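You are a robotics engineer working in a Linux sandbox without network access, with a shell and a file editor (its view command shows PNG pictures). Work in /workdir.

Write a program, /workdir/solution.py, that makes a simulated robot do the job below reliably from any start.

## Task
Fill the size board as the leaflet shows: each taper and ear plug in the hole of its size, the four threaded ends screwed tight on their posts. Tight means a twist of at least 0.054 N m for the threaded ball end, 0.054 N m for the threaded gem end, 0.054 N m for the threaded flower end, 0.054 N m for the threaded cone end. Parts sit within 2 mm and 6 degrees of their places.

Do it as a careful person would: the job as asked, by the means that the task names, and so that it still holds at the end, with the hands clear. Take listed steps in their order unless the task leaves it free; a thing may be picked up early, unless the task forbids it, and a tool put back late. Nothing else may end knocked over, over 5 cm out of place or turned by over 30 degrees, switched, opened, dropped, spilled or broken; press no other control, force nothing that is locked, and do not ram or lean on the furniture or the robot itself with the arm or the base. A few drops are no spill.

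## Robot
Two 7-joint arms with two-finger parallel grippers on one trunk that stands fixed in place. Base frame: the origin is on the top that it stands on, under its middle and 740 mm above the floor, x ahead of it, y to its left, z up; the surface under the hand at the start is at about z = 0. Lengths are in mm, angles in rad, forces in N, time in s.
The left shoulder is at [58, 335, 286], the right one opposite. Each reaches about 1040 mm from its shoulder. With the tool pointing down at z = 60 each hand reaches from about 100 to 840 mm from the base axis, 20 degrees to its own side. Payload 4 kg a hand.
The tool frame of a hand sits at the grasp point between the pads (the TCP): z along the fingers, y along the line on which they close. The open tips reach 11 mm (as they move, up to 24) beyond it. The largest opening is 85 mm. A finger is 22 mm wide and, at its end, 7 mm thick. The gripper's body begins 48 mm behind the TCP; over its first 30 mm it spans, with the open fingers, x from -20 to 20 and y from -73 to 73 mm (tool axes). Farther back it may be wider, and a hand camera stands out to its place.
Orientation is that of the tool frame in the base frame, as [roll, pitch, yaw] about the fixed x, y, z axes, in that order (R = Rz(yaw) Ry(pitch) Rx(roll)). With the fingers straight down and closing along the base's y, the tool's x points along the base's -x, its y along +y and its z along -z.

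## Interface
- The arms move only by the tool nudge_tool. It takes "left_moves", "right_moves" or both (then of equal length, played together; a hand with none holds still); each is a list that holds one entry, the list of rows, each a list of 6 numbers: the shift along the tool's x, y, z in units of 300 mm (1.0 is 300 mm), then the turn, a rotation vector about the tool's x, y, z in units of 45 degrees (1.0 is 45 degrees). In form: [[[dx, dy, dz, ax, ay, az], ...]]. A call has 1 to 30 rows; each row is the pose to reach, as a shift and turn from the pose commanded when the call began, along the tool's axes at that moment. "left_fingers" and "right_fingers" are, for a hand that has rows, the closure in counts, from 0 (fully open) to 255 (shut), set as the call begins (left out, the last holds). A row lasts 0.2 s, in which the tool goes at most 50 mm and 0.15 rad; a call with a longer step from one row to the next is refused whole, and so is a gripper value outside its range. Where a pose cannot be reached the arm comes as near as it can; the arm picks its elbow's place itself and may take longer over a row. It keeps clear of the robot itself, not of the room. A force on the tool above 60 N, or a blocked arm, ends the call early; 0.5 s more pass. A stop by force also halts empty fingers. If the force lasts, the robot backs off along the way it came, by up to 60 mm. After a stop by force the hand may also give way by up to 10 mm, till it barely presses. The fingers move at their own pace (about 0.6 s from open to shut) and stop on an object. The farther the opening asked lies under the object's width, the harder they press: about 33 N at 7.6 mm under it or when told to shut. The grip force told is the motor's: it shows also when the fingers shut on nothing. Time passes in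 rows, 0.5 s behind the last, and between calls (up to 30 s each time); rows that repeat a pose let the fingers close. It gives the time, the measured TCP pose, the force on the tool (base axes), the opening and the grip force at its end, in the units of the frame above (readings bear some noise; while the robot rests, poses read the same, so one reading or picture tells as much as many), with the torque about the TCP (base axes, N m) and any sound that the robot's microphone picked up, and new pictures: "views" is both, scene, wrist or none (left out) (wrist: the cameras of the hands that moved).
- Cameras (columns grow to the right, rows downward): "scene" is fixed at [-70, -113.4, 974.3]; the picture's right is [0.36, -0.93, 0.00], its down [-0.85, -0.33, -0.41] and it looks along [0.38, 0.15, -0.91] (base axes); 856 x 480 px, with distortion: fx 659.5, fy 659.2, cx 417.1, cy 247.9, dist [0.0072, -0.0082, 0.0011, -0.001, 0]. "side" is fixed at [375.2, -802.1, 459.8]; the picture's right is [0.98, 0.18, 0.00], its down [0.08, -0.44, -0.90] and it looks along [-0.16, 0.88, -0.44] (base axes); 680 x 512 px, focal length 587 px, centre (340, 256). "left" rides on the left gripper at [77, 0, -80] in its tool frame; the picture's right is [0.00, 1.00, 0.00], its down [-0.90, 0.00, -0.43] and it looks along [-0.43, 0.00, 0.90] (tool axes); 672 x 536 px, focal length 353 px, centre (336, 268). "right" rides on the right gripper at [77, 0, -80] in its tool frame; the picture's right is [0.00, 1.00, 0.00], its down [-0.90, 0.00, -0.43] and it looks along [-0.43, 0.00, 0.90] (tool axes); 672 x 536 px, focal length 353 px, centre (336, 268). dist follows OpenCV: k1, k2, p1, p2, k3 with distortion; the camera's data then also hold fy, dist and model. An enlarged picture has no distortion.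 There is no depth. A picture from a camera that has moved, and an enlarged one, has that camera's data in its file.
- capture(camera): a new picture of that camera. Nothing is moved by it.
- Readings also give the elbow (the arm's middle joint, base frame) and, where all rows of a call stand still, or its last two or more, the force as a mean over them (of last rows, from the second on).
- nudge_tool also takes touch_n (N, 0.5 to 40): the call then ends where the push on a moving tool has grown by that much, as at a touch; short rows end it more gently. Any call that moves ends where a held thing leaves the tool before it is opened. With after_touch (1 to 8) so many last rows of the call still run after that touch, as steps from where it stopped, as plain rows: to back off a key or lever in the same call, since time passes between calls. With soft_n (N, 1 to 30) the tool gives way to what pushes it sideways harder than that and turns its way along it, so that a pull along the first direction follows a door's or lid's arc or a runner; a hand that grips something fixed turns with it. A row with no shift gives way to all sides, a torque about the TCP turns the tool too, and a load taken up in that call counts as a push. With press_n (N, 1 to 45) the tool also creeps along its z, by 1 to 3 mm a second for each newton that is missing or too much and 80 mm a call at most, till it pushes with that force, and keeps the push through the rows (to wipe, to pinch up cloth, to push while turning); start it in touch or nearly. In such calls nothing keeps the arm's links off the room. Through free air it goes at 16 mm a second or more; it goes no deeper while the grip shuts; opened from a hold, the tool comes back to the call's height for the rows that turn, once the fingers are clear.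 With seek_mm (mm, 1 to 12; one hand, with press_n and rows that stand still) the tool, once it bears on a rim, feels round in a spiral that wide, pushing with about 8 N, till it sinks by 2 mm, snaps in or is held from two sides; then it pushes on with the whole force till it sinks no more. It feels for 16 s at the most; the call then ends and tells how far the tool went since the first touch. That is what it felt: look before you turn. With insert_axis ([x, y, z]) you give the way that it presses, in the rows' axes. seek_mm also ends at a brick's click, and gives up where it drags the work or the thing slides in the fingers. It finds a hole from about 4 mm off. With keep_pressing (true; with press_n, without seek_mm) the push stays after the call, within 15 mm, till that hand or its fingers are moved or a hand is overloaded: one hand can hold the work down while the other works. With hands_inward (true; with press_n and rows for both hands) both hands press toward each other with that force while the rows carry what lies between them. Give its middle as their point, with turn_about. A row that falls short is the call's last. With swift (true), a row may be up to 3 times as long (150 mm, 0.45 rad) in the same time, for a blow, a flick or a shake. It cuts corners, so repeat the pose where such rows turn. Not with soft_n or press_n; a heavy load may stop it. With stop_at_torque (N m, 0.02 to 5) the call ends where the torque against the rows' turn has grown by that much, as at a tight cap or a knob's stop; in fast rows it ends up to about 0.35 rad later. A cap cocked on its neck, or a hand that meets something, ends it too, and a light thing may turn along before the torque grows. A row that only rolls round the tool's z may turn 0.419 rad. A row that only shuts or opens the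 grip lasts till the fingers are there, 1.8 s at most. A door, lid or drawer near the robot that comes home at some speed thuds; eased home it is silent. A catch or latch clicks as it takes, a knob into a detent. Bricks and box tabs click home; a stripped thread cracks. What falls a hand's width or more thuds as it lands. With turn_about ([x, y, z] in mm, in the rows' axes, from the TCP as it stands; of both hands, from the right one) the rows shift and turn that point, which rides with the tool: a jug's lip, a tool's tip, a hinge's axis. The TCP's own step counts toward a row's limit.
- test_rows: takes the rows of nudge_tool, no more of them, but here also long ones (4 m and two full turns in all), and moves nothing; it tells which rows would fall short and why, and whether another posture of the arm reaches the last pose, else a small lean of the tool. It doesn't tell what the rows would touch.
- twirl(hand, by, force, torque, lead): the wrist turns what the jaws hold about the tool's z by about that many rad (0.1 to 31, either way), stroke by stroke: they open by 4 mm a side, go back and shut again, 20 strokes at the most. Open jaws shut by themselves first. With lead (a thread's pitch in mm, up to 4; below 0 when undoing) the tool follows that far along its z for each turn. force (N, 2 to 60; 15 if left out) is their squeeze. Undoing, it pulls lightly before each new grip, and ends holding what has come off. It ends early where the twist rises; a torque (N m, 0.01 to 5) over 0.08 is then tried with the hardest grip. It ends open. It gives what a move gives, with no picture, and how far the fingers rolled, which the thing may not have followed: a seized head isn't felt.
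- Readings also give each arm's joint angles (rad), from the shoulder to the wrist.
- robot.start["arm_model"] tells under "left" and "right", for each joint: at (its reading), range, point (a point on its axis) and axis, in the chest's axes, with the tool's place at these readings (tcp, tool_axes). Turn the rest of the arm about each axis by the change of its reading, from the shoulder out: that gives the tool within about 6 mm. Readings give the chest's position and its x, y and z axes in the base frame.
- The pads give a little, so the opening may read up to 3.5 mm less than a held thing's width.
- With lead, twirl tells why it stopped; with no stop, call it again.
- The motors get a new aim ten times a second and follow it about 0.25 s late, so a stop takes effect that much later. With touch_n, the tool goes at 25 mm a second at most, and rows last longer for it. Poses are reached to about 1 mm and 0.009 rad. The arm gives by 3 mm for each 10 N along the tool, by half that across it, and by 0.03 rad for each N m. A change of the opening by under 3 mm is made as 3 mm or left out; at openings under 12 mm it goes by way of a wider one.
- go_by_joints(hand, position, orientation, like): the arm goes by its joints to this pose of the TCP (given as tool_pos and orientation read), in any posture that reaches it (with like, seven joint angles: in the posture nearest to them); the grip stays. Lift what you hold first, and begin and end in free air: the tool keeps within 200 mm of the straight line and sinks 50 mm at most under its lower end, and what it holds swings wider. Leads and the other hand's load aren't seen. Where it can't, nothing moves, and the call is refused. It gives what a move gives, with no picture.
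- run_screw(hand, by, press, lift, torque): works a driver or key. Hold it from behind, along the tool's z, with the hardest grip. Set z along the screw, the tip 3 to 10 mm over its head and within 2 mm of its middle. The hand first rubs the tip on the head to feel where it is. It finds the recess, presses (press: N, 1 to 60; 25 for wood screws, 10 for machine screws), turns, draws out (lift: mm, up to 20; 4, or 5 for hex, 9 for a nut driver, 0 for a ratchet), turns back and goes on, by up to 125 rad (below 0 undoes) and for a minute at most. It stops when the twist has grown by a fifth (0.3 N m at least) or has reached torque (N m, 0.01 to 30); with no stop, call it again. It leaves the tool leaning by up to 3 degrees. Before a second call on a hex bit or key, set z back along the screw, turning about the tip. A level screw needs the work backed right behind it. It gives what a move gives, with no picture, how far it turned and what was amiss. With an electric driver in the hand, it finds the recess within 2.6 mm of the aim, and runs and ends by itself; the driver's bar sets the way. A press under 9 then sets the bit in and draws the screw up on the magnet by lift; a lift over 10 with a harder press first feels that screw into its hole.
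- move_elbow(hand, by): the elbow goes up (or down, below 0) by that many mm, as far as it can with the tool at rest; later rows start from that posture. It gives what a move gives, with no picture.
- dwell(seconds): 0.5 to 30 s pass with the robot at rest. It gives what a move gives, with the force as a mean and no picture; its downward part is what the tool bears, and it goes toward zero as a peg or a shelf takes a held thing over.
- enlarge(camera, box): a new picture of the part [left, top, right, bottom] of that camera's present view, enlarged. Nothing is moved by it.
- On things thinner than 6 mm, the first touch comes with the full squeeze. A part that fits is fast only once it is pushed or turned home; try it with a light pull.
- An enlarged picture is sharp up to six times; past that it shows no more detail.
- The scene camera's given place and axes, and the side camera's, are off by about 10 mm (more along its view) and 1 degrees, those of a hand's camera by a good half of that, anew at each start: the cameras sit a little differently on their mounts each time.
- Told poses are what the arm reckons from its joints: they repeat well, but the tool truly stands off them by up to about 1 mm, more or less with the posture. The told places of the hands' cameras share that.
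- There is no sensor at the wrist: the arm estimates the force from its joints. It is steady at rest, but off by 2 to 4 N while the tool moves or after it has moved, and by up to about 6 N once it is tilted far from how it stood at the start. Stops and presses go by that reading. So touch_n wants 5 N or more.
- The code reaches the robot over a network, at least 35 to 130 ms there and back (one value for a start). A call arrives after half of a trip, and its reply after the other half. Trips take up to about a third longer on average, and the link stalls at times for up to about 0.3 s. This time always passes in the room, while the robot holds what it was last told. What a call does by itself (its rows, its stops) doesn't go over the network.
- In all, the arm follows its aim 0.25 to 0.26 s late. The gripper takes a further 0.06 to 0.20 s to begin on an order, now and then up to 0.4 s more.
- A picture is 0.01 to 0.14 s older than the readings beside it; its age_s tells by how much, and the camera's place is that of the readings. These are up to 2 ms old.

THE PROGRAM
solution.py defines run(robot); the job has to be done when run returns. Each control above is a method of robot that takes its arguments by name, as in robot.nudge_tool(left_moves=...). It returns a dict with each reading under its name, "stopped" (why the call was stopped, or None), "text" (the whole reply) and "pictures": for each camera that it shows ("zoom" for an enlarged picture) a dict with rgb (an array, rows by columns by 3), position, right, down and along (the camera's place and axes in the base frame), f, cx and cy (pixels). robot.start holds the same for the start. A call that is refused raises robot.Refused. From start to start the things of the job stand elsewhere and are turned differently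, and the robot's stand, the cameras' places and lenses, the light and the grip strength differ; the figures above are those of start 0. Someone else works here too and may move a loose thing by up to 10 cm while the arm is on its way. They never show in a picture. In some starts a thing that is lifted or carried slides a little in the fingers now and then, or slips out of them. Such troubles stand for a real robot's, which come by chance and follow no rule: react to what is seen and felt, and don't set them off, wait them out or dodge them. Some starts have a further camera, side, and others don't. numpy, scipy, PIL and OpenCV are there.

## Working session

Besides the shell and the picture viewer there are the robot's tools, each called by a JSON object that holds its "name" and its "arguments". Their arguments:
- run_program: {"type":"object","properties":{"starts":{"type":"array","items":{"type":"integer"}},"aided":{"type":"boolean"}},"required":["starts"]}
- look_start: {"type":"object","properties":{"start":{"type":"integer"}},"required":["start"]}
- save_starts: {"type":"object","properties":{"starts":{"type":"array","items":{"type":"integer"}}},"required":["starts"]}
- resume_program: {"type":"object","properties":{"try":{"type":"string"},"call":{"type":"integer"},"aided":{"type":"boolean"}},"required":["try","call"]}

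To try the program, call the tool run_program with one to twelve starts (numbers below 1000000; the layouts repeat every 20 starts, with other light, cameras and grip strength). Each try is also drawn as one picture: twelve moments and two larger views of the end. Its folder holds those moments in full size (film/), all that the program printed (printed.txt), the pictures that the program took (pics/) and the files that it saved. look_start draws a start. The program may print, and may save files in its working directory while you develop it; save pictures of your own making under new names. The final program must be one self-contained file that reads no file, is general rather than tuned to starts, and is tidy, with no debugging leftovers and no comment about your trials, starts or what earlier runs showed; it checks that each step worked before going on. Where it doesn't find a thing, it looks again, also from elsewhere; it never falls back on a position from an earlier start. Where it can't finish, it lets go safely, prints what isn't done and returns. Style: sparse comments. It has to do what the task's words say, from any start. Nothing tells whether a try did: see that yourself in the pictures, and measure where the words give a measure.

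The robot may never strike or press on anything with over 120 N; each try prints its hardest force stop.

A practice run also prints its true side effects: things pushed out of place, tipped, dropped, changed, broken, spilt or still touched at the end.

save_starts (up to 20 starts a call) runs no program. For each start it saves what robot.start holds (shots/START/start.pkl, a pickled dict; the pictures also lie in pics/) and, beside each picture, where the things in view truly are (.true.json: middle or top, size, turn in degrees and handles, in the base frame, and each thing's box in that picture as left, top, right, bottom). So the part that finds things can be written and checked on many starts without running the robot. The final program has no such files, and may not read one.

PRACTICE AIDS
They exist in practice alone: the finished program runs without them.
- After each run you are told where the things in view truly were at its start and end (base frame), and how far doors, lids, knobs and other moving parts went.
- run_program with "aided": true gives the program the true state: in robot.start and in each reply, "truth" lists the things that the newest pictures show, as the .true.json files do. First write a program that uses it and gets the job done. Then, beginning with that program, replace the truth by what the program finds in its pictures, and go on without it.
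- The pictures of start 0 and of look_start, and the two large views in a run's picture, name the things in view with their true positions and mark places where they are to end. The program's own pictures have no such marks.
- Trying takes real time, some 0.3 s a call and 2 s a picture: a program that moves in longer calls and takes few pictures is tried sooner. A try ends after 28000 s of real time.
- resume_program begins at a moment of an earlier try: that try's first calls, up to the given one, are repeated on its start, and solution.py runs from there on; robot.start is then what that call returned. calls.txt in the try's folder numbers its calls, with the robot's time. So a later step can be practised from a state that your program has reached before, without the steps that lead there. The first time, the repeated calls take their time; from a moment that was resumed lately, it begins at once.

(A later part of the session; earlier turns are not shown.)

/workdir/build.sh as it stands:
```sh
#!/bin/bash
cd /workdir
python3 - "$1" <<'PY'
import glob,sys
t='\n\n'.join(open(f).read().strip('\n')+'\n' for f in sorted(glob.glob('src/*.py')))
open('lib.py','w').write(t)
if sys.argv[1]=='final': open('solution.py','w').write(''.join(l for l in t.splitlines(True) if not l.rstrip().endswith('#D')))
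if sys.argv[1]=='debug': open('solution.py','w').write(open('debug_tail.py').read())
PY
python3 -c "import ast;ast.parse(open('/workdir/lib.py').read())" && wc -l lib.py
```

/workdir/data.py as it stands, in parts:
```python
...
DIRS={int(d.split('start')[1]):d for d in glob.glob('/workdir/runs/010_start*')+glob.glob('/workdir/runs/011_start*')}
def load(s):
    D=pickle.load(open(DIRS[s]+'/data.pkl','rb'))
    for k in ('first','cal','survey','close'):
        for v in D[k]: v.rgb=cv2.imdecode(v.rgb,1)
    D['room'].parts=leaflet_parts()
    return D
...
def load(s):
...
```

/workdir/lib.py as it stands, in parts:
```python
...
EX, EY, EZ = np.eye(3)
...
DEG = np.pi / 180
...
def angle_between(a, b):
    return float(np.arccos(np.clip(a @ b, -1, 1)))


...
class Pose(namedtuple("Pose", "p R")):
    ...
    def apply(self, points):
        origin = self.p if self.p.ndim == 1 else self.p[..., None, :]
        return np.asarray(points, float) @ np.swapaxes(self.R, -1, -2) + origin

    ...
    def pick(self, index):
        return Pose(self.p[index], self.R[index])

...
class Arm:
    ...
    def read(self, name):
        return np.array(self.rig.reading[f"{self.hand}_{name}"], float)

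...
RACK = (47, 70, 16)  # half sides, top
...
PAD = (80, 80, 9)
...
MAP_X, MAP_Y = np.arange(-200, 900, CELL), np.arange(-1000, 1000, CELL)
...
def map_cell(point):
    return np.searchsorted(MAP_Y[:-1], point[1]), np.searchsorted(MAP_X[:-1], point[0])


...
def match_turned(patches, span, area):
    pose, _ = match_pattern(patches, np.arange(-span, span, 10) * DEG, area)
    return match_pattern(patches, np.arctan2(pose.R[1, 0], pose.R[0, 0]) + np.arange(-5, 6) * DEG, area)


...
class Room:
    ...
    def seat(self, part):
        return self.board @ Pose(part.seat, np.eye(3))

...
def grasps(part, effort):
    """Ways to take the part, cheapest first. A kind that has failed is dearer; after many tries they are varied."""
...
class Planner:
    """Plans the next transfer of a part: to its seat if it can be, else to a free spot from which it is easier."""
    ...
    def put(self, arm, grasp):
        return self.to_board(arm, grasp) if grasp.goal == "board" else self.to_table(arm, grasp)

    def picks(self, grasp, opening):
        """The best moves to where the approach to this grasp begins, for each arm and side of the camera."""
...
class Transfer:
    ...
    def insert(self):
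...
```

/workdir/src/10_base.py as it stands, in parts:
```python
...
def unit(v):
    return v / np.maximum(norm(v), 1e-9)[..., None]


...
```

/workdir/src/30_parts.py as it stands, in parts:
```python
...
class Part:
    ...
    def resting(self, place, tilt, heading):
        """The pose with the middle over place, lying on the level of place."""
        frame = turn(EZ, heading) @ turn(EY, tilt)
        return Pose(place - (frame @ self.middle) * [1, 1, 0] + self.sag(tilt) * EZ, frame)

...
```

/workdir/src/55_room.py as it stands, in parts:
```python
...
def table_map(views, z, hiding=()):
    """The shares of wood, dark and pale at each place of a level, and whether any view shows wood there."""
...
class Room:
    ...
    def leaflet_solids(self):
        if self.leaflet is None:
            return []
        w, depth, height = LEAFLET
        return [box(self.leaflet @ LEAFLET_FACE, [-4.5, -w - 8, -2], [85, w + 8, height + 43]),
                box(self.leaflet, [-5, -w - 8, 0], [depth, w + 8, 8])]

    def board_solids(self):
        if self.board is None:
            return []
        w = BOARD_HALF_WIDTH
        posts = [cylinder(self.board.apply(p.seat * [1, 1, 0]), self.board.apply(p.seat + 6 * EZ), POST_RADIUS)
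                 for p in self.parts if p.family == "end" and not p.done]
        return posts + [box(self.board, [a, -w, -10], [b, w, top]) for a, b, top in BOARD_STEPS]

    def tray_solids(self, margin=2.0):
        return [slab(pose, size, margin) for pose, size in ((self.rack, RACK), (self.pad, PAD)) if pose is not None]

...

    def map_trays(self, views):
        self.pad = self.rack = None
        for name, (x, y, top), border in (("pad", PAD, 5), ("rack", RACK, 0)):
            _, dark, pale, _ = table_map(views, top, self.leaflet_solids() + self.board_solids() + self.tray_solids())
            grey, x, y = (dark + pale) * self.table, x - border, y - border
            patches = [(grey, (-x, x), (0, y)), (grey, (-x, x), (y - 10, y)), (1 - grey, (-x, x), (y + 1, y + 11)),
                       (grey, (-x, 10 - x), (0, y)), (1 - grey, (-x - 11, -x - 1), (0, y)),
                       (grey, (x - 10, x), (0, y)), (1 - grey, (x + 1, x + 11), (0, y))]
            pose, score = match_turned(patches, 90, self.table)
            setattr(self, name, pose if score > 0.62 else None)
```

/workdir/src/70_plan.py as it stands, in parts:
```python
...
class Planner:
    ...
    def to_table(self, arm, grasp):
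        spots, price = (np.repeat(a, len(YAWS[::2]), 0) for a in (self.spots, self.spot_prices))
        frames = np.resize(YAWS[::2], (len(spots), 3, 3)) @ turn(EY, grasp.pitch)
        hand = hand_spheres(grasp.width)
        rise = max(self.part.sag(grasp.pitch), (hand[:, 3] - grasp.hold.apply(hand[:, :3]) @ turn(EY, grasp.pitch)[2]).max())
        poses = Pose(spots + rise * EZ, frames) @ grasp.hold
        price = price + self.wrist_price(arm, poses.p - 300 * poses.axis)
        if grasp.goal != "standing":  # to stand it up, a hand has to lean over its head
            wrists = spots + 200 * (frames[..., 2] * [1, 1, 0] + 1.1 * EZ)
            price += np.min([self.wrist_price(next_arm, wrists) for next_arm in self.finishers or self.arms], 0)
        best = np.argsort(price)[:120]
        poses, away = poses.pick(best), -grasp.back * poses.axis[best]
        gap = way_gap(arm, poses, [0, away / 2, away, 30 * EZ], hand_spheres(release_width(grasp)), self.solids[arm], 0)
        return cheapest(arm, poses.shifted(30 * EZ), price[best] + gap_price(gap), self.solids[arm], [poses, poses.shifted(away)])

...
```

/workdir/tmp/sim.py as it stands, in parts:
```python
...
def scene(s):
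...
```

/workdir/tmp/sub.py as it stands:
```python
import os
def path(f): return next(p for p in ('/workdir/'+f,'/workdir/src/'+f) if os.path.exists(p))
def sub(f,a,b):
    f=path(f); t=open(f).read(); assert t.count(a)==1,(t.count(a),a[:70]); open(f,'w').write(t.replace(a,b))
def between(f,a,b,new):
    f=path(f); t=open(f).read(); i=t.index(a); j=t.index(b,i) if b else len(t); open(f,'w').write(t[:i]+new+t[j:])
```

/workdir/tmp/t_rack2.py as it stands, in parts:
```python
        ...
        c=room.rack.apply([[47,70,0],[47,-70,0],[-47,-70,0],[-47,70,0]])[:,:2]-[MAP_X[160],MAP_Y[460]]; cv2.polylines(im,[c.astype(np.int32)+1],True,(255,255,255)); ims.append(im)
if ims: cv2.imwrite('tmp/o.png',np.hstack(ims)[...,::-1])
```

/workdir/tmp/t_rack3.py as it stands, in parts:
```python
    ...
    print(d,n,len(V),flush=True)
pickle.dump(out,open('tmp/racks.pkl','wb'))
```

```bash
cd /workdir && cat > tmp/t_rack4.py <<'E'
import sys,os; sys.path.insert(0,'tmp')
from replay import *
D=pickle.load(open('tmp/racks.pkl','rb')); ims=[]
for (d,n),(m,table,pad,rack) in list(D.items()):
    if n and len(ims)%3: continue
    w,dk,pl=np.moveaxis(m[1].astype(np.float32),-1,0)
    j,i=map_cell(rack.p); im=(np.dstack([w,pl,dk])*255).astype(np.uint8)[j-45:j+45,i-45:i+45]; im=cv2.resize(im,None,fx=2,fy=2)
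    c=(rack.apply([[47,70,0],[47,-70,0],[-47,-70,0],[-47,70,0]])[:,:2]-[MAP_X[i-45],MAP_Y[j-45]])/1.25; cv2.polylines(im,[c.astype(np.int32)+1],True,(255,255,255)); cv2.putText(im,f'{d[9:]} {n}',(2,12),0,.45,(255,255,255)); ims.append(im)
ims=ims[:32]; ims+=[0*ims[0]]*(-len(ims)%8)
cv2.imwrite('tmp/o.png',np.vstack([np.hstack(ims[k:k+8]) for k in range(0,len(ims),8)])[...,::-1])
E
python3 tmp/t_rack4.py
```

```text
(no output)
```

View /workdir/tmp/o.png

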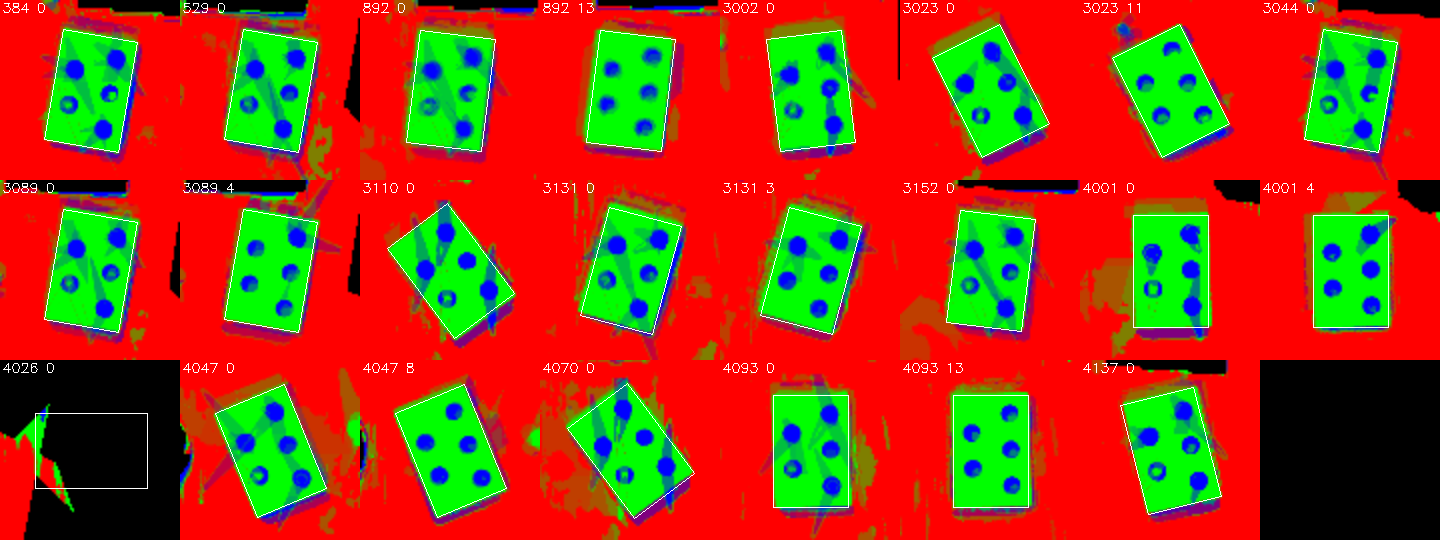

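```bash
cd /workdir && cat > tmp/t_rack5.py <<'E'
import sys,os; sys.path.insert(0,'tmp')
from replay import *
D=pickle.load(open('tmp/racks.pkl','rb'))
def fit(grey,x,y,table):
    patches = [(grey, (-x, x), (0, y)), (grey, (-x, x), (y - 10, y)), (1 - grey, (-x, x), (y + 1, y + 11)),
                       (grey, (-x, 10 - x), (0, y)), (1 - grey, (-x - 11, -x - 1), (0, y)),
                       (grey, (x - 10, x), (0, y)), (1 - grey, (x + 1, x + 11), (0, y))]
    p,s=match_turned(patches,90,table); return f"{p.p[0]:5.0f} {p.p[1]:5.0f} {np.degrees(np.arctan2(p.R[1,0],p.R[0,0])):4.0f} {s:.2f} |"
for (d,n),(m,table,pad,rack) in list(D.items()):
    w,dk,pl=np.moveaxis(m[1].astype(np.float32),-1,0); w0,dk0,pl0=np.moveaxis(m[0].astype(np.float32),-1,0)
    print(f'{d[9:]:5}{n:3}',fit((dk+pl)*table,*RACK[:2],table),fit(pl*table,*RACK[:2],table),'pad',fit((dk0+pl0)*table,PAD[0]-5,PAD[1]-5,table),flush=True)
E
python3 tmp/t_rack5.py
```

```text
384    0   250   132   10 0.76 |   248   132   10 0.87 | pad   265  -315    4 0.85 |
384   14   248   132   10 0.81 |   248   132   10 0.90 | pad   265  -315    4 0.81 |
529    0   288   232   10 0.74 |   288   230   10 0.85 | pad   235  -190   -2 0.75 |
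892    0   275   188    7 0.74 |   272   188    7 0.80 | pad   278  -255    4 0.85 |
892   13   272   188    5 0.74 |   272   185    7 0.82 | pad   278  -255    4 0.81 |
3002   0   328   215   -7 0.76 |   328   215   -7 0.82 | pad   295  -242   -4 0.79 |
3002   8   328   215   -7 0.75 |   328   215   -7 0.81 | pad   295  -248   -8 0.74 |
3023   0   355   210  -27 0.76 |   355   210  -26 0.83 | pad   290  -265    1 0.83 |
3023  11   355   210  -26 0.79 |   355   210  -26 0.87 | pad   290  -268   -2 0.77 |
3023  25   355   210  -26 0.83 |   355   210  -26 0.90 | pad   290  -265   -1 0.84 |
3044   0   248   132   10 0.76 |   248   132   10 0.85 | pad   265  -312    4 0.85 |
3044   3   250   132   10 0.81 |   248   132   10 0.88 | pad   265  -310  -86 0.79 |
3044  17   250   130    9 0.77 |   248   130   10 0.85 | pad   265  -312    4 0.83 |
3089   0   290   230   10 0.75 |   288   230   10 0.85 | pad   235  -190   -1 0.79 |
3089   4   288   230   10 0.79 |   288   230   10 0.89 | pad   235  -182    0 0.75 |
3089   7   288   232   10 0.75 |   288   230   10 0.83 | pad   235  -188   -2 0.75 |
3089  10   290   232   10 0.76 |   288   230   10 0.90 | pad   235  -188   -1 0.75 |
3089  21   290   230    9 0.75 |   288   230   10 0.89 | pad   235  -190   -1 0.80 |
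3089  28   290   230   10 0.81 |   288   230    9 0.88 | pad   235  -190   -2 0.79 |
3110   0   355   305  -37 0.79 |   358   308  -36 0.84 | pad   298  -172   -1 0.81 |
3110   2   355   308  -36 0.75 |   355   308  -36 0.84 | pad   298  -172   -1 0.82 |
3110  12   358   308  -36 0.80 |   358   308  -37 0.86 | pad   298  -172   -1 0.83 |
3110  13   358   308  -36 0.79 |   355   308  -36 0.88 | pad   298  -172  -92 0.80 |
3110  14   355   305  -36 0.76 |   358   308  -37 0.84 | pad   298  -175   -1 0.83 |
3110  15   355   308  -36 0.81 |   358   308  -37 0.89 | pad   298  -172   -1 0.84 |
3110  17   355   308  -37 0.76 |   355   308  -36 0.88 | pad   298  -172   -1 0.80 |
3131   0   238   165   15 0.69 |   235   165   17 0.79 | pad   258  -355  -18 0.79 |
3131   3   235   168   15 0.68 |   232   168   16 0.78 | pad   260  -358  -21 0.77 |
3131   9   235   168   14 0.70 |   232   165   17 0.80 | pad   258  -358  -19 0.82 |
3131  14   238   168   15 0.68 |   232   168   17 0.84 | pad   258  -358  -18 0.86 |
3131  22   235   168   17 0.71 |   232   168   16 0.82 | pad   258  -355  -19 0.79 |
3131  35   238   168   18 0.75 |   235   168   17 0.84 | pad   258  -358  -19 0.83 |
3152   0   272   188    7 0.76 |   272   185    7 0.84 | pad   278  -255    4 0.85 |
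3152  11   272   188    7 0.78 |   272   185    7 0.83 | pad   278  -252    4 0.82 |
3152  16   272   188    7 0.75 |   272   185    7 0.84 | pad   278  -252  -89 0.80 |
3152  25   275   185    7 0.73 |   272   185    7 0.82 | pad   280  -255    2 0.82 |
3152  26   272   188    7 0.80 |   272   185    7 0.86 | pad   278  -255    4 0.83 |
3152  28   272   188    7 0.80 |   272   185    7 0.89 | pad   278  -255    3 0.83 |
3152  34   272   185    7 0.79 |   272   185    7 0.82 | pad   278  -255    4 0.82 |
3152  39   272   188    7 0.77 |   272   185    7 0.86 | pad   278  -255    4 0.84 |
4001   0   395   188    0 0.75 |   395   188    0 0.83 | pad   290  -315   -1 0.81 |
4001   4   398   190    0 0.82 |   395   188   -1 0.83 | pad   290  -315    1 0.81 |
4001   9   395   188   -1 0.85 |   395   188   -1 0.88 | pad   290  -315   -1 0.84 |
4001  18   395   185   -1 0.76 |   395   188    0 0.87 | pad   290  -315   -1 0.83 |
4001  25   395   182    0 0.76 |   395   185    0 0.87 | pad   290  -318   -1 0.87 |
4026   0   268   130  -18 0.70 |   268   128  -17 0.75 | pad   290  -365   -1 0.82 |
4026   5   268   132  -18 0.73 |   268   128  -17 0.81 | pad   290  -368   -1 0.79 |
4026  11   268   130  -17 0.69 |   268   128  -17 0.82 | pad   290  -368   -1 0.85 |
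4026  24   265   142  -10 0.65 |   260   135  -15 0.77 | pad   290  -368  -90 0.83 |
4026  25   260   135  -14 0.75 |   260   135  -14 0.80 | pad   290  -365   -1 0.82 |
4026  32   258   132  -15 0.75 |   260   135  -15 0.85 | pad   290  -365   -1 0.84 |
4026  40   260   140  -15 0.72 |   260   135  -15 0.79 | pad   290  -368  -91 0.80 |
4026  47   260   138  -15 0.74 |   260   135  -15 0.85 | pad   290  -368   -1 0.84 |
4047   0   215   338  -22 0.74 |   215   335  -22 0.83 | pad   225  -160  -88 0.81 |
4047   8   212   332  -22 0.76 |   212   335  -22 0.84 | pad   222  -160  -88 0.84 |
4047  14   212   328  -24 0.72 |   215   335  -22 0.76 | pad   225  -160  -88 0.85 |
4047  21   215   335  -22 0.78 |   215   335  -22 0.88 | pad   225  -160  -88 0.81 |
4070   0   355   305  -37 0.74 |   355   305  -37 0.78 | pad   298  -172   -1 0.85 |
4070   8   362   318  -36 0.73 |   355   308  -36 0.86 | pad   298  -172   -1 0.82 |
4070  12   358   310  -37 0.78 |   355   308  -36 0.82 | pad   298  -175   -1 0.82 |
4070  17   355   308  -36 0.74 |   355   308  -36 0.87 | pad   298  -175  -91 0.79 |
4070  27   355   308  -36 0.74 |   355   308  -36 0.81 | pad   298  -172   -1 0.84 |
4093   0   260   312    0 0.74 |   260   310    0 0.79 | pad   290  -165   -2 0.77 |
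4093  13   260   310    0 0.75 |   260   312    0 0.82 | pad   290  -165   -1 0.78 |
4093  15   260   312    0 0.75 |   260   310   -1 0.84 | pad   290  -165   -2 0.80 |
4093  19   265   312    0 0.71 |   260   310    0 0.83 | pad   290  -165  -89 0.78 |
4137   0   315   135  -13 0.75 |   315   135  -14 0.82 | pad   290  -315    1 0.78 |
4137   9   312   138  -14 0.85 |   312   135  -13 0.88 | pad   290  -315    1 0.78 |
4137  11   315   140  -12 0.76 |   312   135  -13 0.83 | pad   290  -315    1 0.79 |
4137  15   315   135  -14 0.76 |   312   135  -13 0.85 | pad   290  -315  -91 0.81 |
4137  20   312   135  -13 0.76 |   315   135  -13 0.83 | pad   290  -315  -91 0.84 |
4137  28   312   135  -13 0.82 |   315   135  -13 0.88 | pad   290  -315    1 0.83 |
```

```bash
cd /workdir && python3 - <<'E'
import sys; sys.path.insert(0,'tmp')
from sub import *
s=open('src/55_room.py').read()
i=s.index('    def map_trays')
s=s[:i]+'''    def map_trays(self, views):
        """Finds the pad and the pale rack. One that doesn't show is taken to stand as before."""
        trays = (("pad", PAD, 5, 1, self.pad), ("rack", RACK, 0, 0, self.rack))
        self.pad = self.rack = None
        for name, (x, y, top), border, dark_too, before in trays:
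            _, dark, pale, _ = table_map(views, top, self.leaflet_solids() + self.board_solids() + self.tray_solids())
            grey, x, y = (dark_too * dark + pale) * self.table, x - border, y - border
            patches = [(grey, (-x, x), (0, y)), (grey, (-x, x), (y - 10, y)), (1 - grey, (-x, x), (y + 1, y + 11)),
                       (grey, (-x, 10 - x), (0, y)), (1 - grey, (-x - 11, -x - 1), (0, y)),
                       (grey, (x - 10, x), (0, y)), (1 - grey, (x + 1, x + 11), (0, y))]
            pose, score = match_turned(patches, 90, self.table)
            setattr(self, name, pose if score > 0.62 else before)
'''
open('src/55_room.py','w').write(s)
E
./build.sh debug; cat tmp/t_seeds.py; cat tmp/sim.py; python3 tmp/t_seeds.py 223 | tail -30
```

```text
2030 lib.py
import sys; sys.path.insert(0,'tmp')
from sim import *
for seed in map(int,sys.argv[1:]):
    rng=np.random.default_rng(seed); s=rng.choice(sorted(DIRS)); sc=scene(s); k=rng.integers(14); part=sc.room.parts[k]
    for p in sc.room.parts[:k]: p.done=True; p.pose=sc.room.seat(p)
    scatter(sc,part,rng); c,t=part.centre.round(),round(part.tilt/DEG); hd=round(np.degrees(np.arctan2(*part.pose.axis[1::-1])))
    t0=time.time(); out,ok=solve(sc,part)
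    print(seed,'L',s,part.name,c,t,hd,' '.join(out),ok,round(time.time()-t0),flush=True)
import sys,os; sys.path.insert(0,'/workdir')
os.environ['OMP_NUM_THREADS']='1'; os.environ['OPENBLAS_NUM_THREADS']='1'
from data import *
import lib
class Fake:
    class Refused(Exception): pass
def setq(sc,arm,q):
    r=sc.rig.reading; t=arm.chain.forward(q)[0]; h=arm.hand
    r[h+'_joint angles']=q; r[h+'_tool_pos']=t.p; r[h+'_orientation']=Rotation.from_matrix(t.R).as_euler('xyz')
def scene(s):
    f=f'/workdir/tmp/room_{s}.pkl'
    if not os.path.exists(f):
        D=load(s); room=D['room']; take_stock(D['survey'],room.parts,room); room.ground=0
        room.right=MAP_Y[room.table.any(1)][0]
        pickle.dump((room,[(p.pose,p.floor) for p in room.parts]),open(f,'wb'))
    room,poses=pickle.load(open(f,'rb')); room.parts=leaflet_parts()
    for p,(a,b) in zip(room.parts,poses): p.pose,p.floor=a,b
    rb=Fake(); rb.start=pickle.load(open(f'/workdir/shots/{s}/start.pkl','rb')); sc=Scout(rb); sc.room=room
    for arm in sc.arms: arm.home=sc.standby(arm,500,0.3,310)
    for arm in sc.arms: setq(sc,arm,arm.home.q)
    return sc
def travel(sc,move):
    arm=move.arm; setq(sc,arm.other,arm.other.home.q); solids=sc.room.solids()+arm.own_solids()
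    for a in range(4):
        st=arm.route(move.q,solids,TALLEST if a<2 else 0,a)
        if st:
            z=max(arm.chain.forward(np.linspace(u,v,8))[0].p[:,2].max() for u,v in zip([arm.q]+st,st)); setq(sc,arm,move.q); return a,z
    raise Setback('no way')
def solve(sc,part):
    room=sc.room; out=[]
    for k in range(8):
        try:
            t=time.time()
            moves=[sc.gaze(a,part.centre,220,38) for a in sc.arms]; m=min(moves,key=lambda m:m.cost-side_of(m.arm)*part.centre[1]/100)
            if np.isfinite(m.cost): setq(sc,m.arm,m.q)
            plan=Planner(room,sc.arms,part).plan(); arm,g=plan.pick.arm,plan.grasp
            tag=f'{arm.hand[0]}:{g.goal}({plan.cost-GOALS[g.goal]:.0f})'
            part.failures.append((g.goal,plan.pick.pose.R)); part.tries+=1
            sc.rig.reading[arm.hand+'_gripper_width']=plan.opening
            out.append(tag); a1,_=travel(sc,plan.pick)
            goal=plan.pick.pose.shifted(g.back*plan.pick.pose.axis); held=goal.inverse()@part.pose
            up=goal.shifted((max(part.floor-part.pose.p[2],0)+4)*EZ-30*goal.axis); setq(sc,arm,arm.chain.follow(arm.q,up)[0])
            sp=part.spheres(); arm.load=np.c_[held.apply(sp[:,:3]),sp[:,3]+2]; old=part.pose; part.pose=None
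            sc.rig.reading[arm.hand+'_gripper_width']=g.width
            try: a2,z=travel(sc,plan.put)
            except Setback: part.pose=old; raise Setback('no way loaded')
            finally: arm.load=arm.load[:0]
            out[-1]+=('' if a1+a2==0 else f'[try{a1}{a2}]')+(f'[z{z:.0f}]' if z>260 else '')+(f'[{time.time()-t:.0f}s]' if time.time()-t>15 else '')
            part.failures.clear()
            if g.goal=='board': part.done=True; part.pose=room.seat(part); return out,True
            pl=plan.put.pose.shifted(-30*EZ)@g.hold.inverse()
            tilt=0 if g.goal=='standing' else abs(g.pitch)
            if g.goal=='aside': tilt=part.rests[1:][np.abs(part.rests[1:]-tilt).argmin()]
            part.pose,part.floor=part.resting(pl.apply(part.middle)*[1,1,0],tilt,np.arctan2(pl.axis[1],pl.axis[0])),0
        except Setback as e:
            out.append('!'+str(e)[:14])
            if 'no grasp' in str(e): break
    return out,False
def scatter(sc,part,rng):
    room=sc.room; solids=[x._replace(half=x.half-[5,5,0]) if x.half.max()>200 else x for x in room.solids(part)[1:]]+MAST+[a.chain.column for a in sc.arms]
    while 1:
        c=np.r_[room.board.p[:2]+rng.normal(0,1,2)*[110,170],0]; h=rng.uniform(0,6.28); tilt=rng.choice(part.rests,p=None if part.family!='taper' else [.1,.9])
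        roll=(rng.uniform(0,200) if rng.random()<.6 else 0)+400*(os.environ.get('ROLL')=='1') if .3<tilt<2 else 0; best=None
        for d in np.arange(0,roll+.1,.5):
            pl=c+d*turn(EZ,h)[:,1]; fl=float(room.floor(pl)); pl[2]=fl
            pose=part.resting(pl,tilt,h)
            if part.family=='taper' and tilt: pose,fl=room.settle(part,pl,h)
            if best and fl>best[1]: break
            if clearance(solids,pose.apply(part.cloud[::3]),0,5).min()<-.3 or not room.on_table(pl): break
            best=(pose,fl)
        if os.environ.get('ROLL')=='1' and (d>=roll-1 or not room.on_table(pl)): continue
        if best: part.pose,part.floor=best; return
if __name__=='__main__':
  mode=sys.argv[1]
  if mode=='start':
    for s in map(int,sys.argv[2:]):
        sc=scene(s)
        for part in sc.room.parts:
            if part.pose is None: print(s,part.name,'none'); continue
            c,t=part.centre.round(),round(part.tilt/DEG); out,ok=solve(sc,part)
            if not ok or len(out)>2+(t>100) or '[' in ''.join(out) or '!' in ''.join(out): print(s,part.name,c,t,' '.join(out),ok,flush=True)
  else:
    n=bad=0
    for seed in range(int(sys.argv[2]),int(sys.argv[3])):
        rng=np.random.default_rng(seed); s=rng.choice(sorted(DIRS)); sc=scene(s); k=rng.integers(14); part=sc.room.parts[k]
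        for p in sc.room.parts[:k]: p.done=True; p.pose=sc.room.seat(p)
        scatter(sc,part,rng); c,t=part.centre.round(),round(part.tilt/DEG); b=sc.room.board.inverse().apply(c).round(); hd=round(np.degrees(np.arctan2(*part.pose.axis[1::-1])))
        out,ok=solve(sc,part); n+=1; bad+=not ok
        if not ok or len(out)>4 or 'try' in ''.join(out) or '[z' in ''.join(out) or '!' in ''.join(out): print(seed,'L',s,part.name,c,'b',b[:2],t,hd,' '.join(out),ok,flush=True)
    print('n',n,'bad',bad)
223 L 3 threaded flower end [338. 159.  23.] 162 -80 l:aside(5) l:aside(4) l:aside(4) l:aside(4) l:aside(4) l:aside(5) l:aside(5) l:aside(5) False 10
```

```bash
cd /workdir && cat src/30_parts.py && cat > tmp/t_223.py <<'E'
import sys; sys.path.insert(0,'tmp')
from sim import *
rng=np.random.default_rng(223); s=rng.choice(sorted(DIRS)); sc=scene(s); k=rng.integers(14); part=sc.room.parts[k]
for p in sc.room.parts[:k]: p.done=True; p.pose=sc.room.seat(p)
part.pose,part.floor=part.resting(np.array([250,-100.,0]),part.rests[-1],1.0),0
print(part.name,part.rests/DEG,part.tilt/DEG)
P=Planner(sc.room,sc.arms,part)
for g in grasps(part,0)[:25]:
    pk=list(P.picks(g,g.width+14)); 
    print(g.goal,round(g.price,1),round(g.pitch/DEG),round(angle_between(-g.hold.axis,EZ)/DEG),[(round(p.cost,1),round(P.put(p.pick.arm,p.grasp).cost,1)) for p in pk])
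E
python3 tmp/t_223.py
```

```text
# ---------------------------------------------------------------- the board and its parts

BOARD_HALF_WIDTH = 112.0
BOARD_STEPS = [(-75, 75, 14), (-30, 75, 20), (26, 75, 28)]  # from x, to x, top; x runs from the posts to the tapers
HOLE_FLOOR, POST_TOP, STUD_TOP, POST_RADIUS = 14.0, 26.0, 32.0, 6.0
RACK = (47, 70, 16)  # half sides, top
SUNK = {16: 4, 20: HOLE_FLOOR, 28: HOLE_FLOOR}  # the levels that have holes, with the holes' floors
PAD = (80, 80, 9)
LEAFLET = (210, 193, 265)  # half width, depth, height
LEAFLET_FACE = Pose(np.zeros(3), turn(EY, 28 * DEG))


Colour = namedtuple("Colour", "hue spread saturation")  # degrees; the saturation from which it counts
BLACK = Colour(None, None, None)


class Part:
    """A round part. Its frame lies in the middle of its foot, z along its axis.

    pieces: convex profiles from the foot up, as (height, radius); painted: which of them have the part's colour.
    waist: the heights between which the pads can bear on it. rests: the tilts at which it can rest, in degrees.
    seat: where its foot belongs, in the board's frame; rim: the height at which it meets its hole or stud.
    tips: how far above the foot the fingertips hold it upright. ragged: how far its head departs from a circle.
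    """

    def __init__(self, name, family, colour, pieces, waist, rests, seat, rim, tips, painted=(0, 1), ragged=0.0):
        self.name, self.family, self.colour, self.painted = name, family, colour, painted
        self.pieces, self.ragged = [np.array(piece, float) for piece in pieces], ragged
        self.waist, self.rests, self.tips = waist, np.array(rests) * DEG, tips
        self.seat, self.rim = np.array(seat, float), rim
        self.profile = np.vstack(self.pieces)
        self.height, self.radius = self.profile.max(0)
        self.clouds = [(circle(48) * piece[:, 1, None, None] + EZ * piece[:, :1, None]).reshape(-1, 3)
                       for piece in self.pieces]
        self.cloud, self.middle = np.vstack(self.clouds), self.height / 2 * EZ
        self.pose, self.floor, self.done = None, 0.0, False
        self.tries, self.failures = 0, []

    @property
    def centre(self):
        return self.pose.apply(self.middle)

    @property
    def tilt(self):
        return angle_between(self.pose.axis, EZ)

    @property
    def lies(self):
        return 25 * DEG < self.tilt < 170 * DEG

    @property
    def sunk(self):
        """How deep it stands in a hole."""
        return max(self.floor - self.pose.p[2], 0)

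    def resembles(self, other):
        a, b = self.colour, other.colour
        return BLACK not in (a, b) and abs((a.hue - b.hue + 180) % 360 - 180) < a.spread + b.spread + 2

    def sag(self, tilt):
        """How far the lowest point lies under the middle of the foot at this tilt."""
        tilt = np.asarray(tilt)[..., None]
        return (self.profile[:, 1] * np.abs(np.sin(tilt)) - self.profile[:, 0] * np.cos(tilt)).max(-1)

    def resting(self, place, tilt, heading):
        """The pose with the middle over place, lying on the level of place."""
        frame = turn(EZ, heading) @ turn(EY, tilt)
        return Pose(place - (frame @ self.middle) * [1, 1, 0] + self.sag(tilt) * EZ, frame)

    def solids(self, pose):
        return [cylinder(*pose.apply(np.outer(piece[[0, -1], 0], EZ)), piece[:, 1].max()) for piece in self.pieces]

    def spheres(self):
        heights = np.linspace(self.radius / 2, self.height - self.radius / 2, int(self.height / 8) + 2)
        return np.c_[np.outer(heights, EZ), np.full(len(heights), self.radius + 1)]


def make_taper(size, height, colour, y):
    r, shoulder = size / 2 - 0.1, 32.4
    pieces = [[(0, r - 1), (1, r), (shoulder, r)],
              [(shoulder, r), (height - 1.5, 0.155 * size), (height, 0.08 * size)]]
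    return Part(f"{size} mm taper", "taper", colour, pieces, (8, shoulder), [0, 90], (51, y, HOLE_FLOOR), 28, 21)


def make_plug(size, colour, y):
    r = size / 2 - 0.1
    pieces = [[(0, r - 1), (1, r), (14.8, r)],
              [(14.8, r), (17.3, r + 1.1), (17.9, r + 1.1), (19.2, 0.75 * r), (20, 0.3 * r)]]
    return Part(f"{size} mm ear plug", "plug", colour, pieces, (17.3, 17.9), [0, 86, 152, 180], (4, y, HOLE_FLOOR), 20, 10)


def make_end(name, colour, head, waist, rests, y, **looks):
    pieces = [[(0, 6.6), (0.5, 7.05), (head[0][0][0], 7.05)], *head]
    return Part(f"threaded {name} end", "end", colour, pieces, waist, rests, (-55, y, POST_TOP), STUD_TOP, 2, **looks)


def leaflet_parts():
    """The parts in the leaflet's order, with the colours that it gives them."""
    sizes, rows = (12, 14, 16, 18, 20), (84, 42, 0, -42, -84)
    tapers = [Colour(42, 9, 0.66), Colour(346, 22, 0.52), Colour(277, 24, 0.5), Colour(215, 15, 0.55), Colour(164, 17, 0.55)]
    plugs = [Colour(5, 13, 0.55), Colour(23, 9, 0.66), Colour(140, 20, 0.38), Colour(42, 9, 0.6), Colour(225, 17, 0.42)]
    ball = [[(14.5 + 7.5 * np.sin(a), 7.5 * np.cos(a)) for a in np.linspace(-47, 85, 9) * DEG]]
    gem = [[(8.7, 7.7), (11.8, 7.7), (16, 4.8)]]
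    flower = [[(8, 8.6), (12, 8.6)], [(12, 3.0), (13, 2.7), (13.9, 1.6), (14.3, 0.3)]]
    cone = [[(9, 6.7), (21.7, 1.2)]]
    return ([make_taper(*a) for a in zip(sizes, (65, 68.3, 71.5, 74.8, 78), tapers, rows)]
            + [make_plug(*a) for a in zip(sizes, plugs, rows)]
            + [make_end("ball", Colour(39, 9, 0.52), ball, (14, 15), [0, 88], 75),
               make_end("gem", Colour(269, 20, 0.28), gem, (8.7, 11.8), [0, 86, 125, 180], 25, painted=[1], ragged=0.3),
               make_end("flower", Colour(340, 20, 0.25), flower, (8.5, 11.5), [0, 74, 162], -25, painted=[1], ragged=1.6),
               make_end("cone", BLACK, cone, (0.5, 9), [0, 89, 114], -75)])
threaded flower end [  0.  74. 162.] 162.00000000000003
lying 23.7 74 127 []
lying 23.8 74 127 []
lying 24.1 74 122 []
lying 24.1 74 107 []
lying 24.1 74 117 []
lying 24.3 74 112 []
lying 24.6 74 122 []
lying 24.7 74 117 []
lying 24.8 74 112 []
lying 24.9 74 107 []
lying 26.0 74 107 []
lying 26.1 74 112 []
lying 26.1 74 117 []
aside 28.3 162 162 []
aside 28.3 162 162 []
aside 28.3 162 162 []
aside 28.3 162 162 []
aside 28.3 162 162 []
aside 28.3 162 162 []
aside 29.3 162 142 []
aside 29.3 162 178 []
aside 29.3 162 153 []
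aside 29.3 162 153 []
aside 29.3 162 162 []
aside 29.3 162 162 []
```

```bash
cd /workdir && sed -i 's/^P=Planner(sc.room,sc.arms,part)/P=Planner(sc.room,sc.arms,part); part.pose=part.resting(P.spots[0],part.rests[-1],1.0); print(P.spots[0]); P=Planner(sc.room,sc.arms,part)/' tmp/t_223.py && python3 tmp/t_223.py
```

```text
threaded flower end [  0.  74. 162.] 162.00000000000003
[160. 150.   0.]
lying 23.7 74 127 [(np.float64(inf), np.float64(4.8)), (np.float64(27.1), np.float64(4.8)), (np.float64(inf), np.float64(4.3)), (np.float64(26.8), np.float64(4.3))]
lying 23.8 74 127 [(np.float64(inf), np.float64(4.8)), (np.float64(27.3), np.float64(4.8)), (np.float64(inf), np.float64(4.3)), (np.float64(26.9), np.float64(4.3))]
lying 24.1 74 122 [(np.float64(inf), np.float64(4.8)), (np.float64(28.0), np.float64(4.6)), (np.float64(inf), np.float64(4.4)), (np.float64(27.8), np.float64(4.2))]
lying 24.1 74 107 [(np.float64(26.6), np.float64(4.4)), (np.float64(inf), np.float64(3.7))]
lying 24.1 74 117 [(np.float64(inf), np.float64(4.8)), (np.float64(inf), np.float64(4.2)), (np.float64(inf), np.float64(4.5)), (np.float64(inf), np.float64(4.2))]
lying 24.3 74 112 [(np.float64(inf), np.float64(4.3)), (np.float64(inf), np.float64(3.8)), (np.float64(inf), np.float64(4.6)), (np.float64(inf), np.float64(4.1))]
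lying 24.6 74 122 [(np.float64(inf), np.float64(4.8)), (np.float64(28.6), np.float64(4.6)), (np.float64(inf), np.float64(4.4)), (np.float64(28.3), np.float64(4.2))]
lying 24.7 74 117 [(np.float64(inf), np.float64(4.8)), (np.float64(inf), np.float64(4.2)), (np.float64(inf), np.float64(4.5)), (np.float64(inf), np.float64(4.2))]
lying 24.8 74 112 [(np.float64(inf), np.float64(4.3)), (np.float64(inf), np.float64(3.8)), (np.float64(inf), np.float64(4.6)), (np.float64(inf), np.float64(4.1))]
lying 24.9 74 107 [(np.float64(27.4), np.float64(4.4)), (np.float64(inf), np.float64(3.7))]
lying 26.0 74 107 [(np.float64(28.6), np.float64(4.4)), (np.float64(inf), np.float64(3.8))]
lying 26.1 74 112 [(np.float64(inf), np.float64(4.2)), (np.float64(inf), np.float64(3.8)), (np.float64(inf), np.float64(4.5)), (np.float64(inf), np.float64(4.1))]
lying 26.1 74 117 [(np.float64(inf), np.float64(4.8)), (np.float64(inf), np.float64(4.3)), (np.float64(inf), np.float64(4.4)), (np.float64(inf), np.float64(4.2))]
aside 28.3 162 162 [(np.float64(inf), np.float64(3.9)), (np.float64(30.4), np.float64(3.4)), (np.float64(inf), np.float64(4.0)), (np.float64(30.0), np.float64(3.3))]
aside 28.3 162 162 [(np.float64(inf), np.float64(3.9)), (np.float64(30.4), np.float64(3.4)), (np.float64(inf), np.float64(4.0)), (np.float64(30.0), np.float64(3.3))]
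aside 28.3 162 162 [(np.float64(inf), np.float64(3.9)), (np.float64(30.4), np.float64(3.4)), (np.float64(inf), np.float64(4.0)), (np.float64(30.0), np.float64(3.3))]
aside 28.3 162 162 [(np.float64(inf), np.float64(4.1)), (np.float64(29.9), np.float64(3.4)), (np.float64(inf), np.float64(4.0)), (np.float64(30.2), np.float64(3.3))]
aside 28.3 162 162 [(np.float64(inf), np.float64(4.1)), (np.float64(29.9), np.float64(3.5)), (np.float64(inf), np.float64(4.0)), (np.float64(30.2), np.float64(3.3))]
aside 28.3 162 162 [(np.float64(inf), np.float64(4.2)), (np.float64(29.9), np.float64(3.4)), (np.float64(inf), np.float64(4.0)), (np.float64(30.2), np.float64(3.3))]
aside 29.3 162 142 [(np.float64(inf), np.float64(4.2)), (np.float64(31.4), np.float64(3.5)), (np.float64(inf), np.float64(4.0)), (np.float64(31.1), np.float64(3.4))]
aside 29.3 162 178 [(np.float64(32.4), np.float64(4.1)), (np.float64(31.8), np.float64(3.5)), (np.float64(31.8), np.float64(4.4)), (np.float64(31.3), np.float64(3.5))]
aside 29.3 162 153 [(np.float64(inf), np.float64(4.6)), (np.float64(inf), np.float64(3.9)), (np.float64(inf), np.float64(4.3)), (np.float64(inf), np.float64(3.6))]
aside 29.3 162 153 [(np.float64(31.4), np.float64(4.4)), (np.float64(31.0), np.float64(3.8)), (np.float64(31.7), np.float64(4.2)), (np.float64(31.3), np.float64(3.6))]
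aside 29.3 162 162 [(np.float64(inf), np.float64(3.9)), (np.float64(31.4), np.float64(3.4)), (np.float64(inf), np.float64(4.0)), (np.float64(31.1), np.float64(3.3))]
aside 29.3 162 162 [(np.float64(inf), np.float64(3.9)), (np.float64(31.4), np.float64(3.4)), (np.float64(inf), np.float64(4.0)), (np.float64(31.1), np.float64(3.3))]
```

```bash
cd /workdir && grep -n "def unit" -A3 src/10_base.py; python3 - <<'E'
import sys; sys.path.insert(0,'tmp')
from sub import *
sub('src/70_plan.py',"wrists = spots + 200 * (frames[..., 2] * [1, 1, 0] + 1.1 * EZ)","wrists = spots + 200 * (unit(frames[..., 2] * [1, 1, 0]) + 1.1 * EZ)")
E
./build.sh debug;  python3 tmp/t_seeds.py 223 | tail -30
```

```text
35:def unit(v):
36-    return v / np.maximum(norm(v), 1e-9)[..., None]
37-
38-
2030 lib.py
223 L 3 threaded flower end [338. 159.  23.] 162 -80 l:aside(5) l:lying(9) r:standing(7) r:board(2) True 4
```

```bash
cd /workdir && grep -n -B7 -A9 "elsewhere" runs/032_start4137/trace.txt | grep -A14 -B3 "16 mm ear" | cut -c1-170 | head -60; echo; grep -n -A3 "PART 20 mm ear" runs/032_start4093/trace.txt | cut -c1-170 | head -30
```

```text
112-  grip 17.2 18.0 [ 0.3 -0.1  0.1]
113-  held [0.56, 0.56] [ 0.2 -0.2 -0.2] [0.1 2.  0. ] w 17.2
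114-DROP 16 mm ear plug [ 310. -106.  110.]
115-Setback with the 16 mm ear plug: dropped for practice.
116-PART 16 mm ear plug 765
117-  dump 8 inspect
118-  board 0.91 [ 0.1 -0.5  0. ]
119:Setback with the 16 mm ear plug: it was elsewhere.
120-PART 16 mm ear plug 978
121-  seen 2 0.77 [ 306.3 -123.9   24.6] 71 20
122-  plan right aside angle 71 pitch 71 open 36 cost 33.8 [151. 154.  61.]
123-  near 0.79 [-0.3 -0.6  0. ]
124-  grip 22.8 22.4 [-0.3 -0.1  0.6]
125-  down [ 0.  -0.  -0.1] [0.4 0.6 2. ]
126-PART 16 mm ear plug 1056
127-  dump 9 inspect
128-  board 0.94 [ 0.3 -2.2  0. ]
129-  dump 10 board
130:Setback with the 16 mm ear plug: it was elsewhere.
131-PART 16 mm ear plug 1311
132-  seen 3 0.59 [153.5 110.9   8.5] 86 0
133-  plan right standing angle 61 pitch 21 open 32 cost 18.3 [169. 145.  60.]
134-  near 0.69 [-0.   0.4 -0. ]
135-  grip 17.6 18.0 [-0.1 -0.5 -0.4]
136-  held [0.67, 0.66] [-0.6 -0.2  0.7] [ 0.  -4.1 -0.1] w 17.6
137-  held [0.52, 0.54] [-0.2  0.2  0.3] [-0.   0.8  0. ] w 17.6
138-  down [-0.1  0.2  0.5] [0.9 0.4 2.5]
139-PART 16 mm ear plug 1415
--
159-  held [0.75, 0.75] [ 0.2 -0.  -0.3] [ 0.   1.7 -0. ] w 19.2
160-DROP 18 mm ear plug [ 286. -109.  110.]
161-Setback with the 18 mm ear plug: dropped for practice.
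162-PART 18 mm ear plug 1562
163-  dump 12 inspect
164-  board 0.94 [-0.1 -2.4  0. ]
165-  dump 13 board
166:Setback with the 18 mm ear plug: it was elsewhere.
167-PART 18 mm ear plug 1782
168-  seen 2 0.74 [265.7 -98.4  23.5] 86 14
169-  plan right aside angle 86 pitch 86 open 35 cost 35.2 [157. 140.  59.]
170-  near 0.81 [-0.5  0.1  0. ]
171-  grip 19.6 20.7 [-0.2 -1.6 -0.2]

154:PART 20 mm ear plug 1014
155-  seen 2 0.73 [ 357.  -239.6   19. ] 0 9
156-  plan right board angle 0 pitch 0 open 36 cost 3.2 [309. -15. 134.]
157-  near 0.7 [-0.6  0.2  0. ]
--
162:PART 20 mm ear plug 1074
163-  dump 10 inspect
164-  board 0.91 [-0.9 -3.1  0. ]
165-  dump 11 board
--
167:PART 20 mm ear plug 1283
168-  seen 2 0.87 [247.3  22.6  24. ] 179 14
169-  plan left lying angle 141 pitch -86 open 29 cost 29.3 [ 430. -320.   63.]
170-  near 0.94 [-0.5  1.5  0. ]
--
178:PART 20 mm ear plug 1369
179-  dump 13 inspect
180-  board 0.9 [-0.5 -2.8  0. ]
181-  dump 14 board
--
183:PART 20 mm ear plug 1616
184-  seen 2 0.77 [ 432.8 -314.9   10. ] 0 0
185-  plan right board angle 0 pitch 0 open 36 cost 2.8 [308. -14. 134.]
186-  near 0.62 [ 0.3 -0.2  0. ]
```

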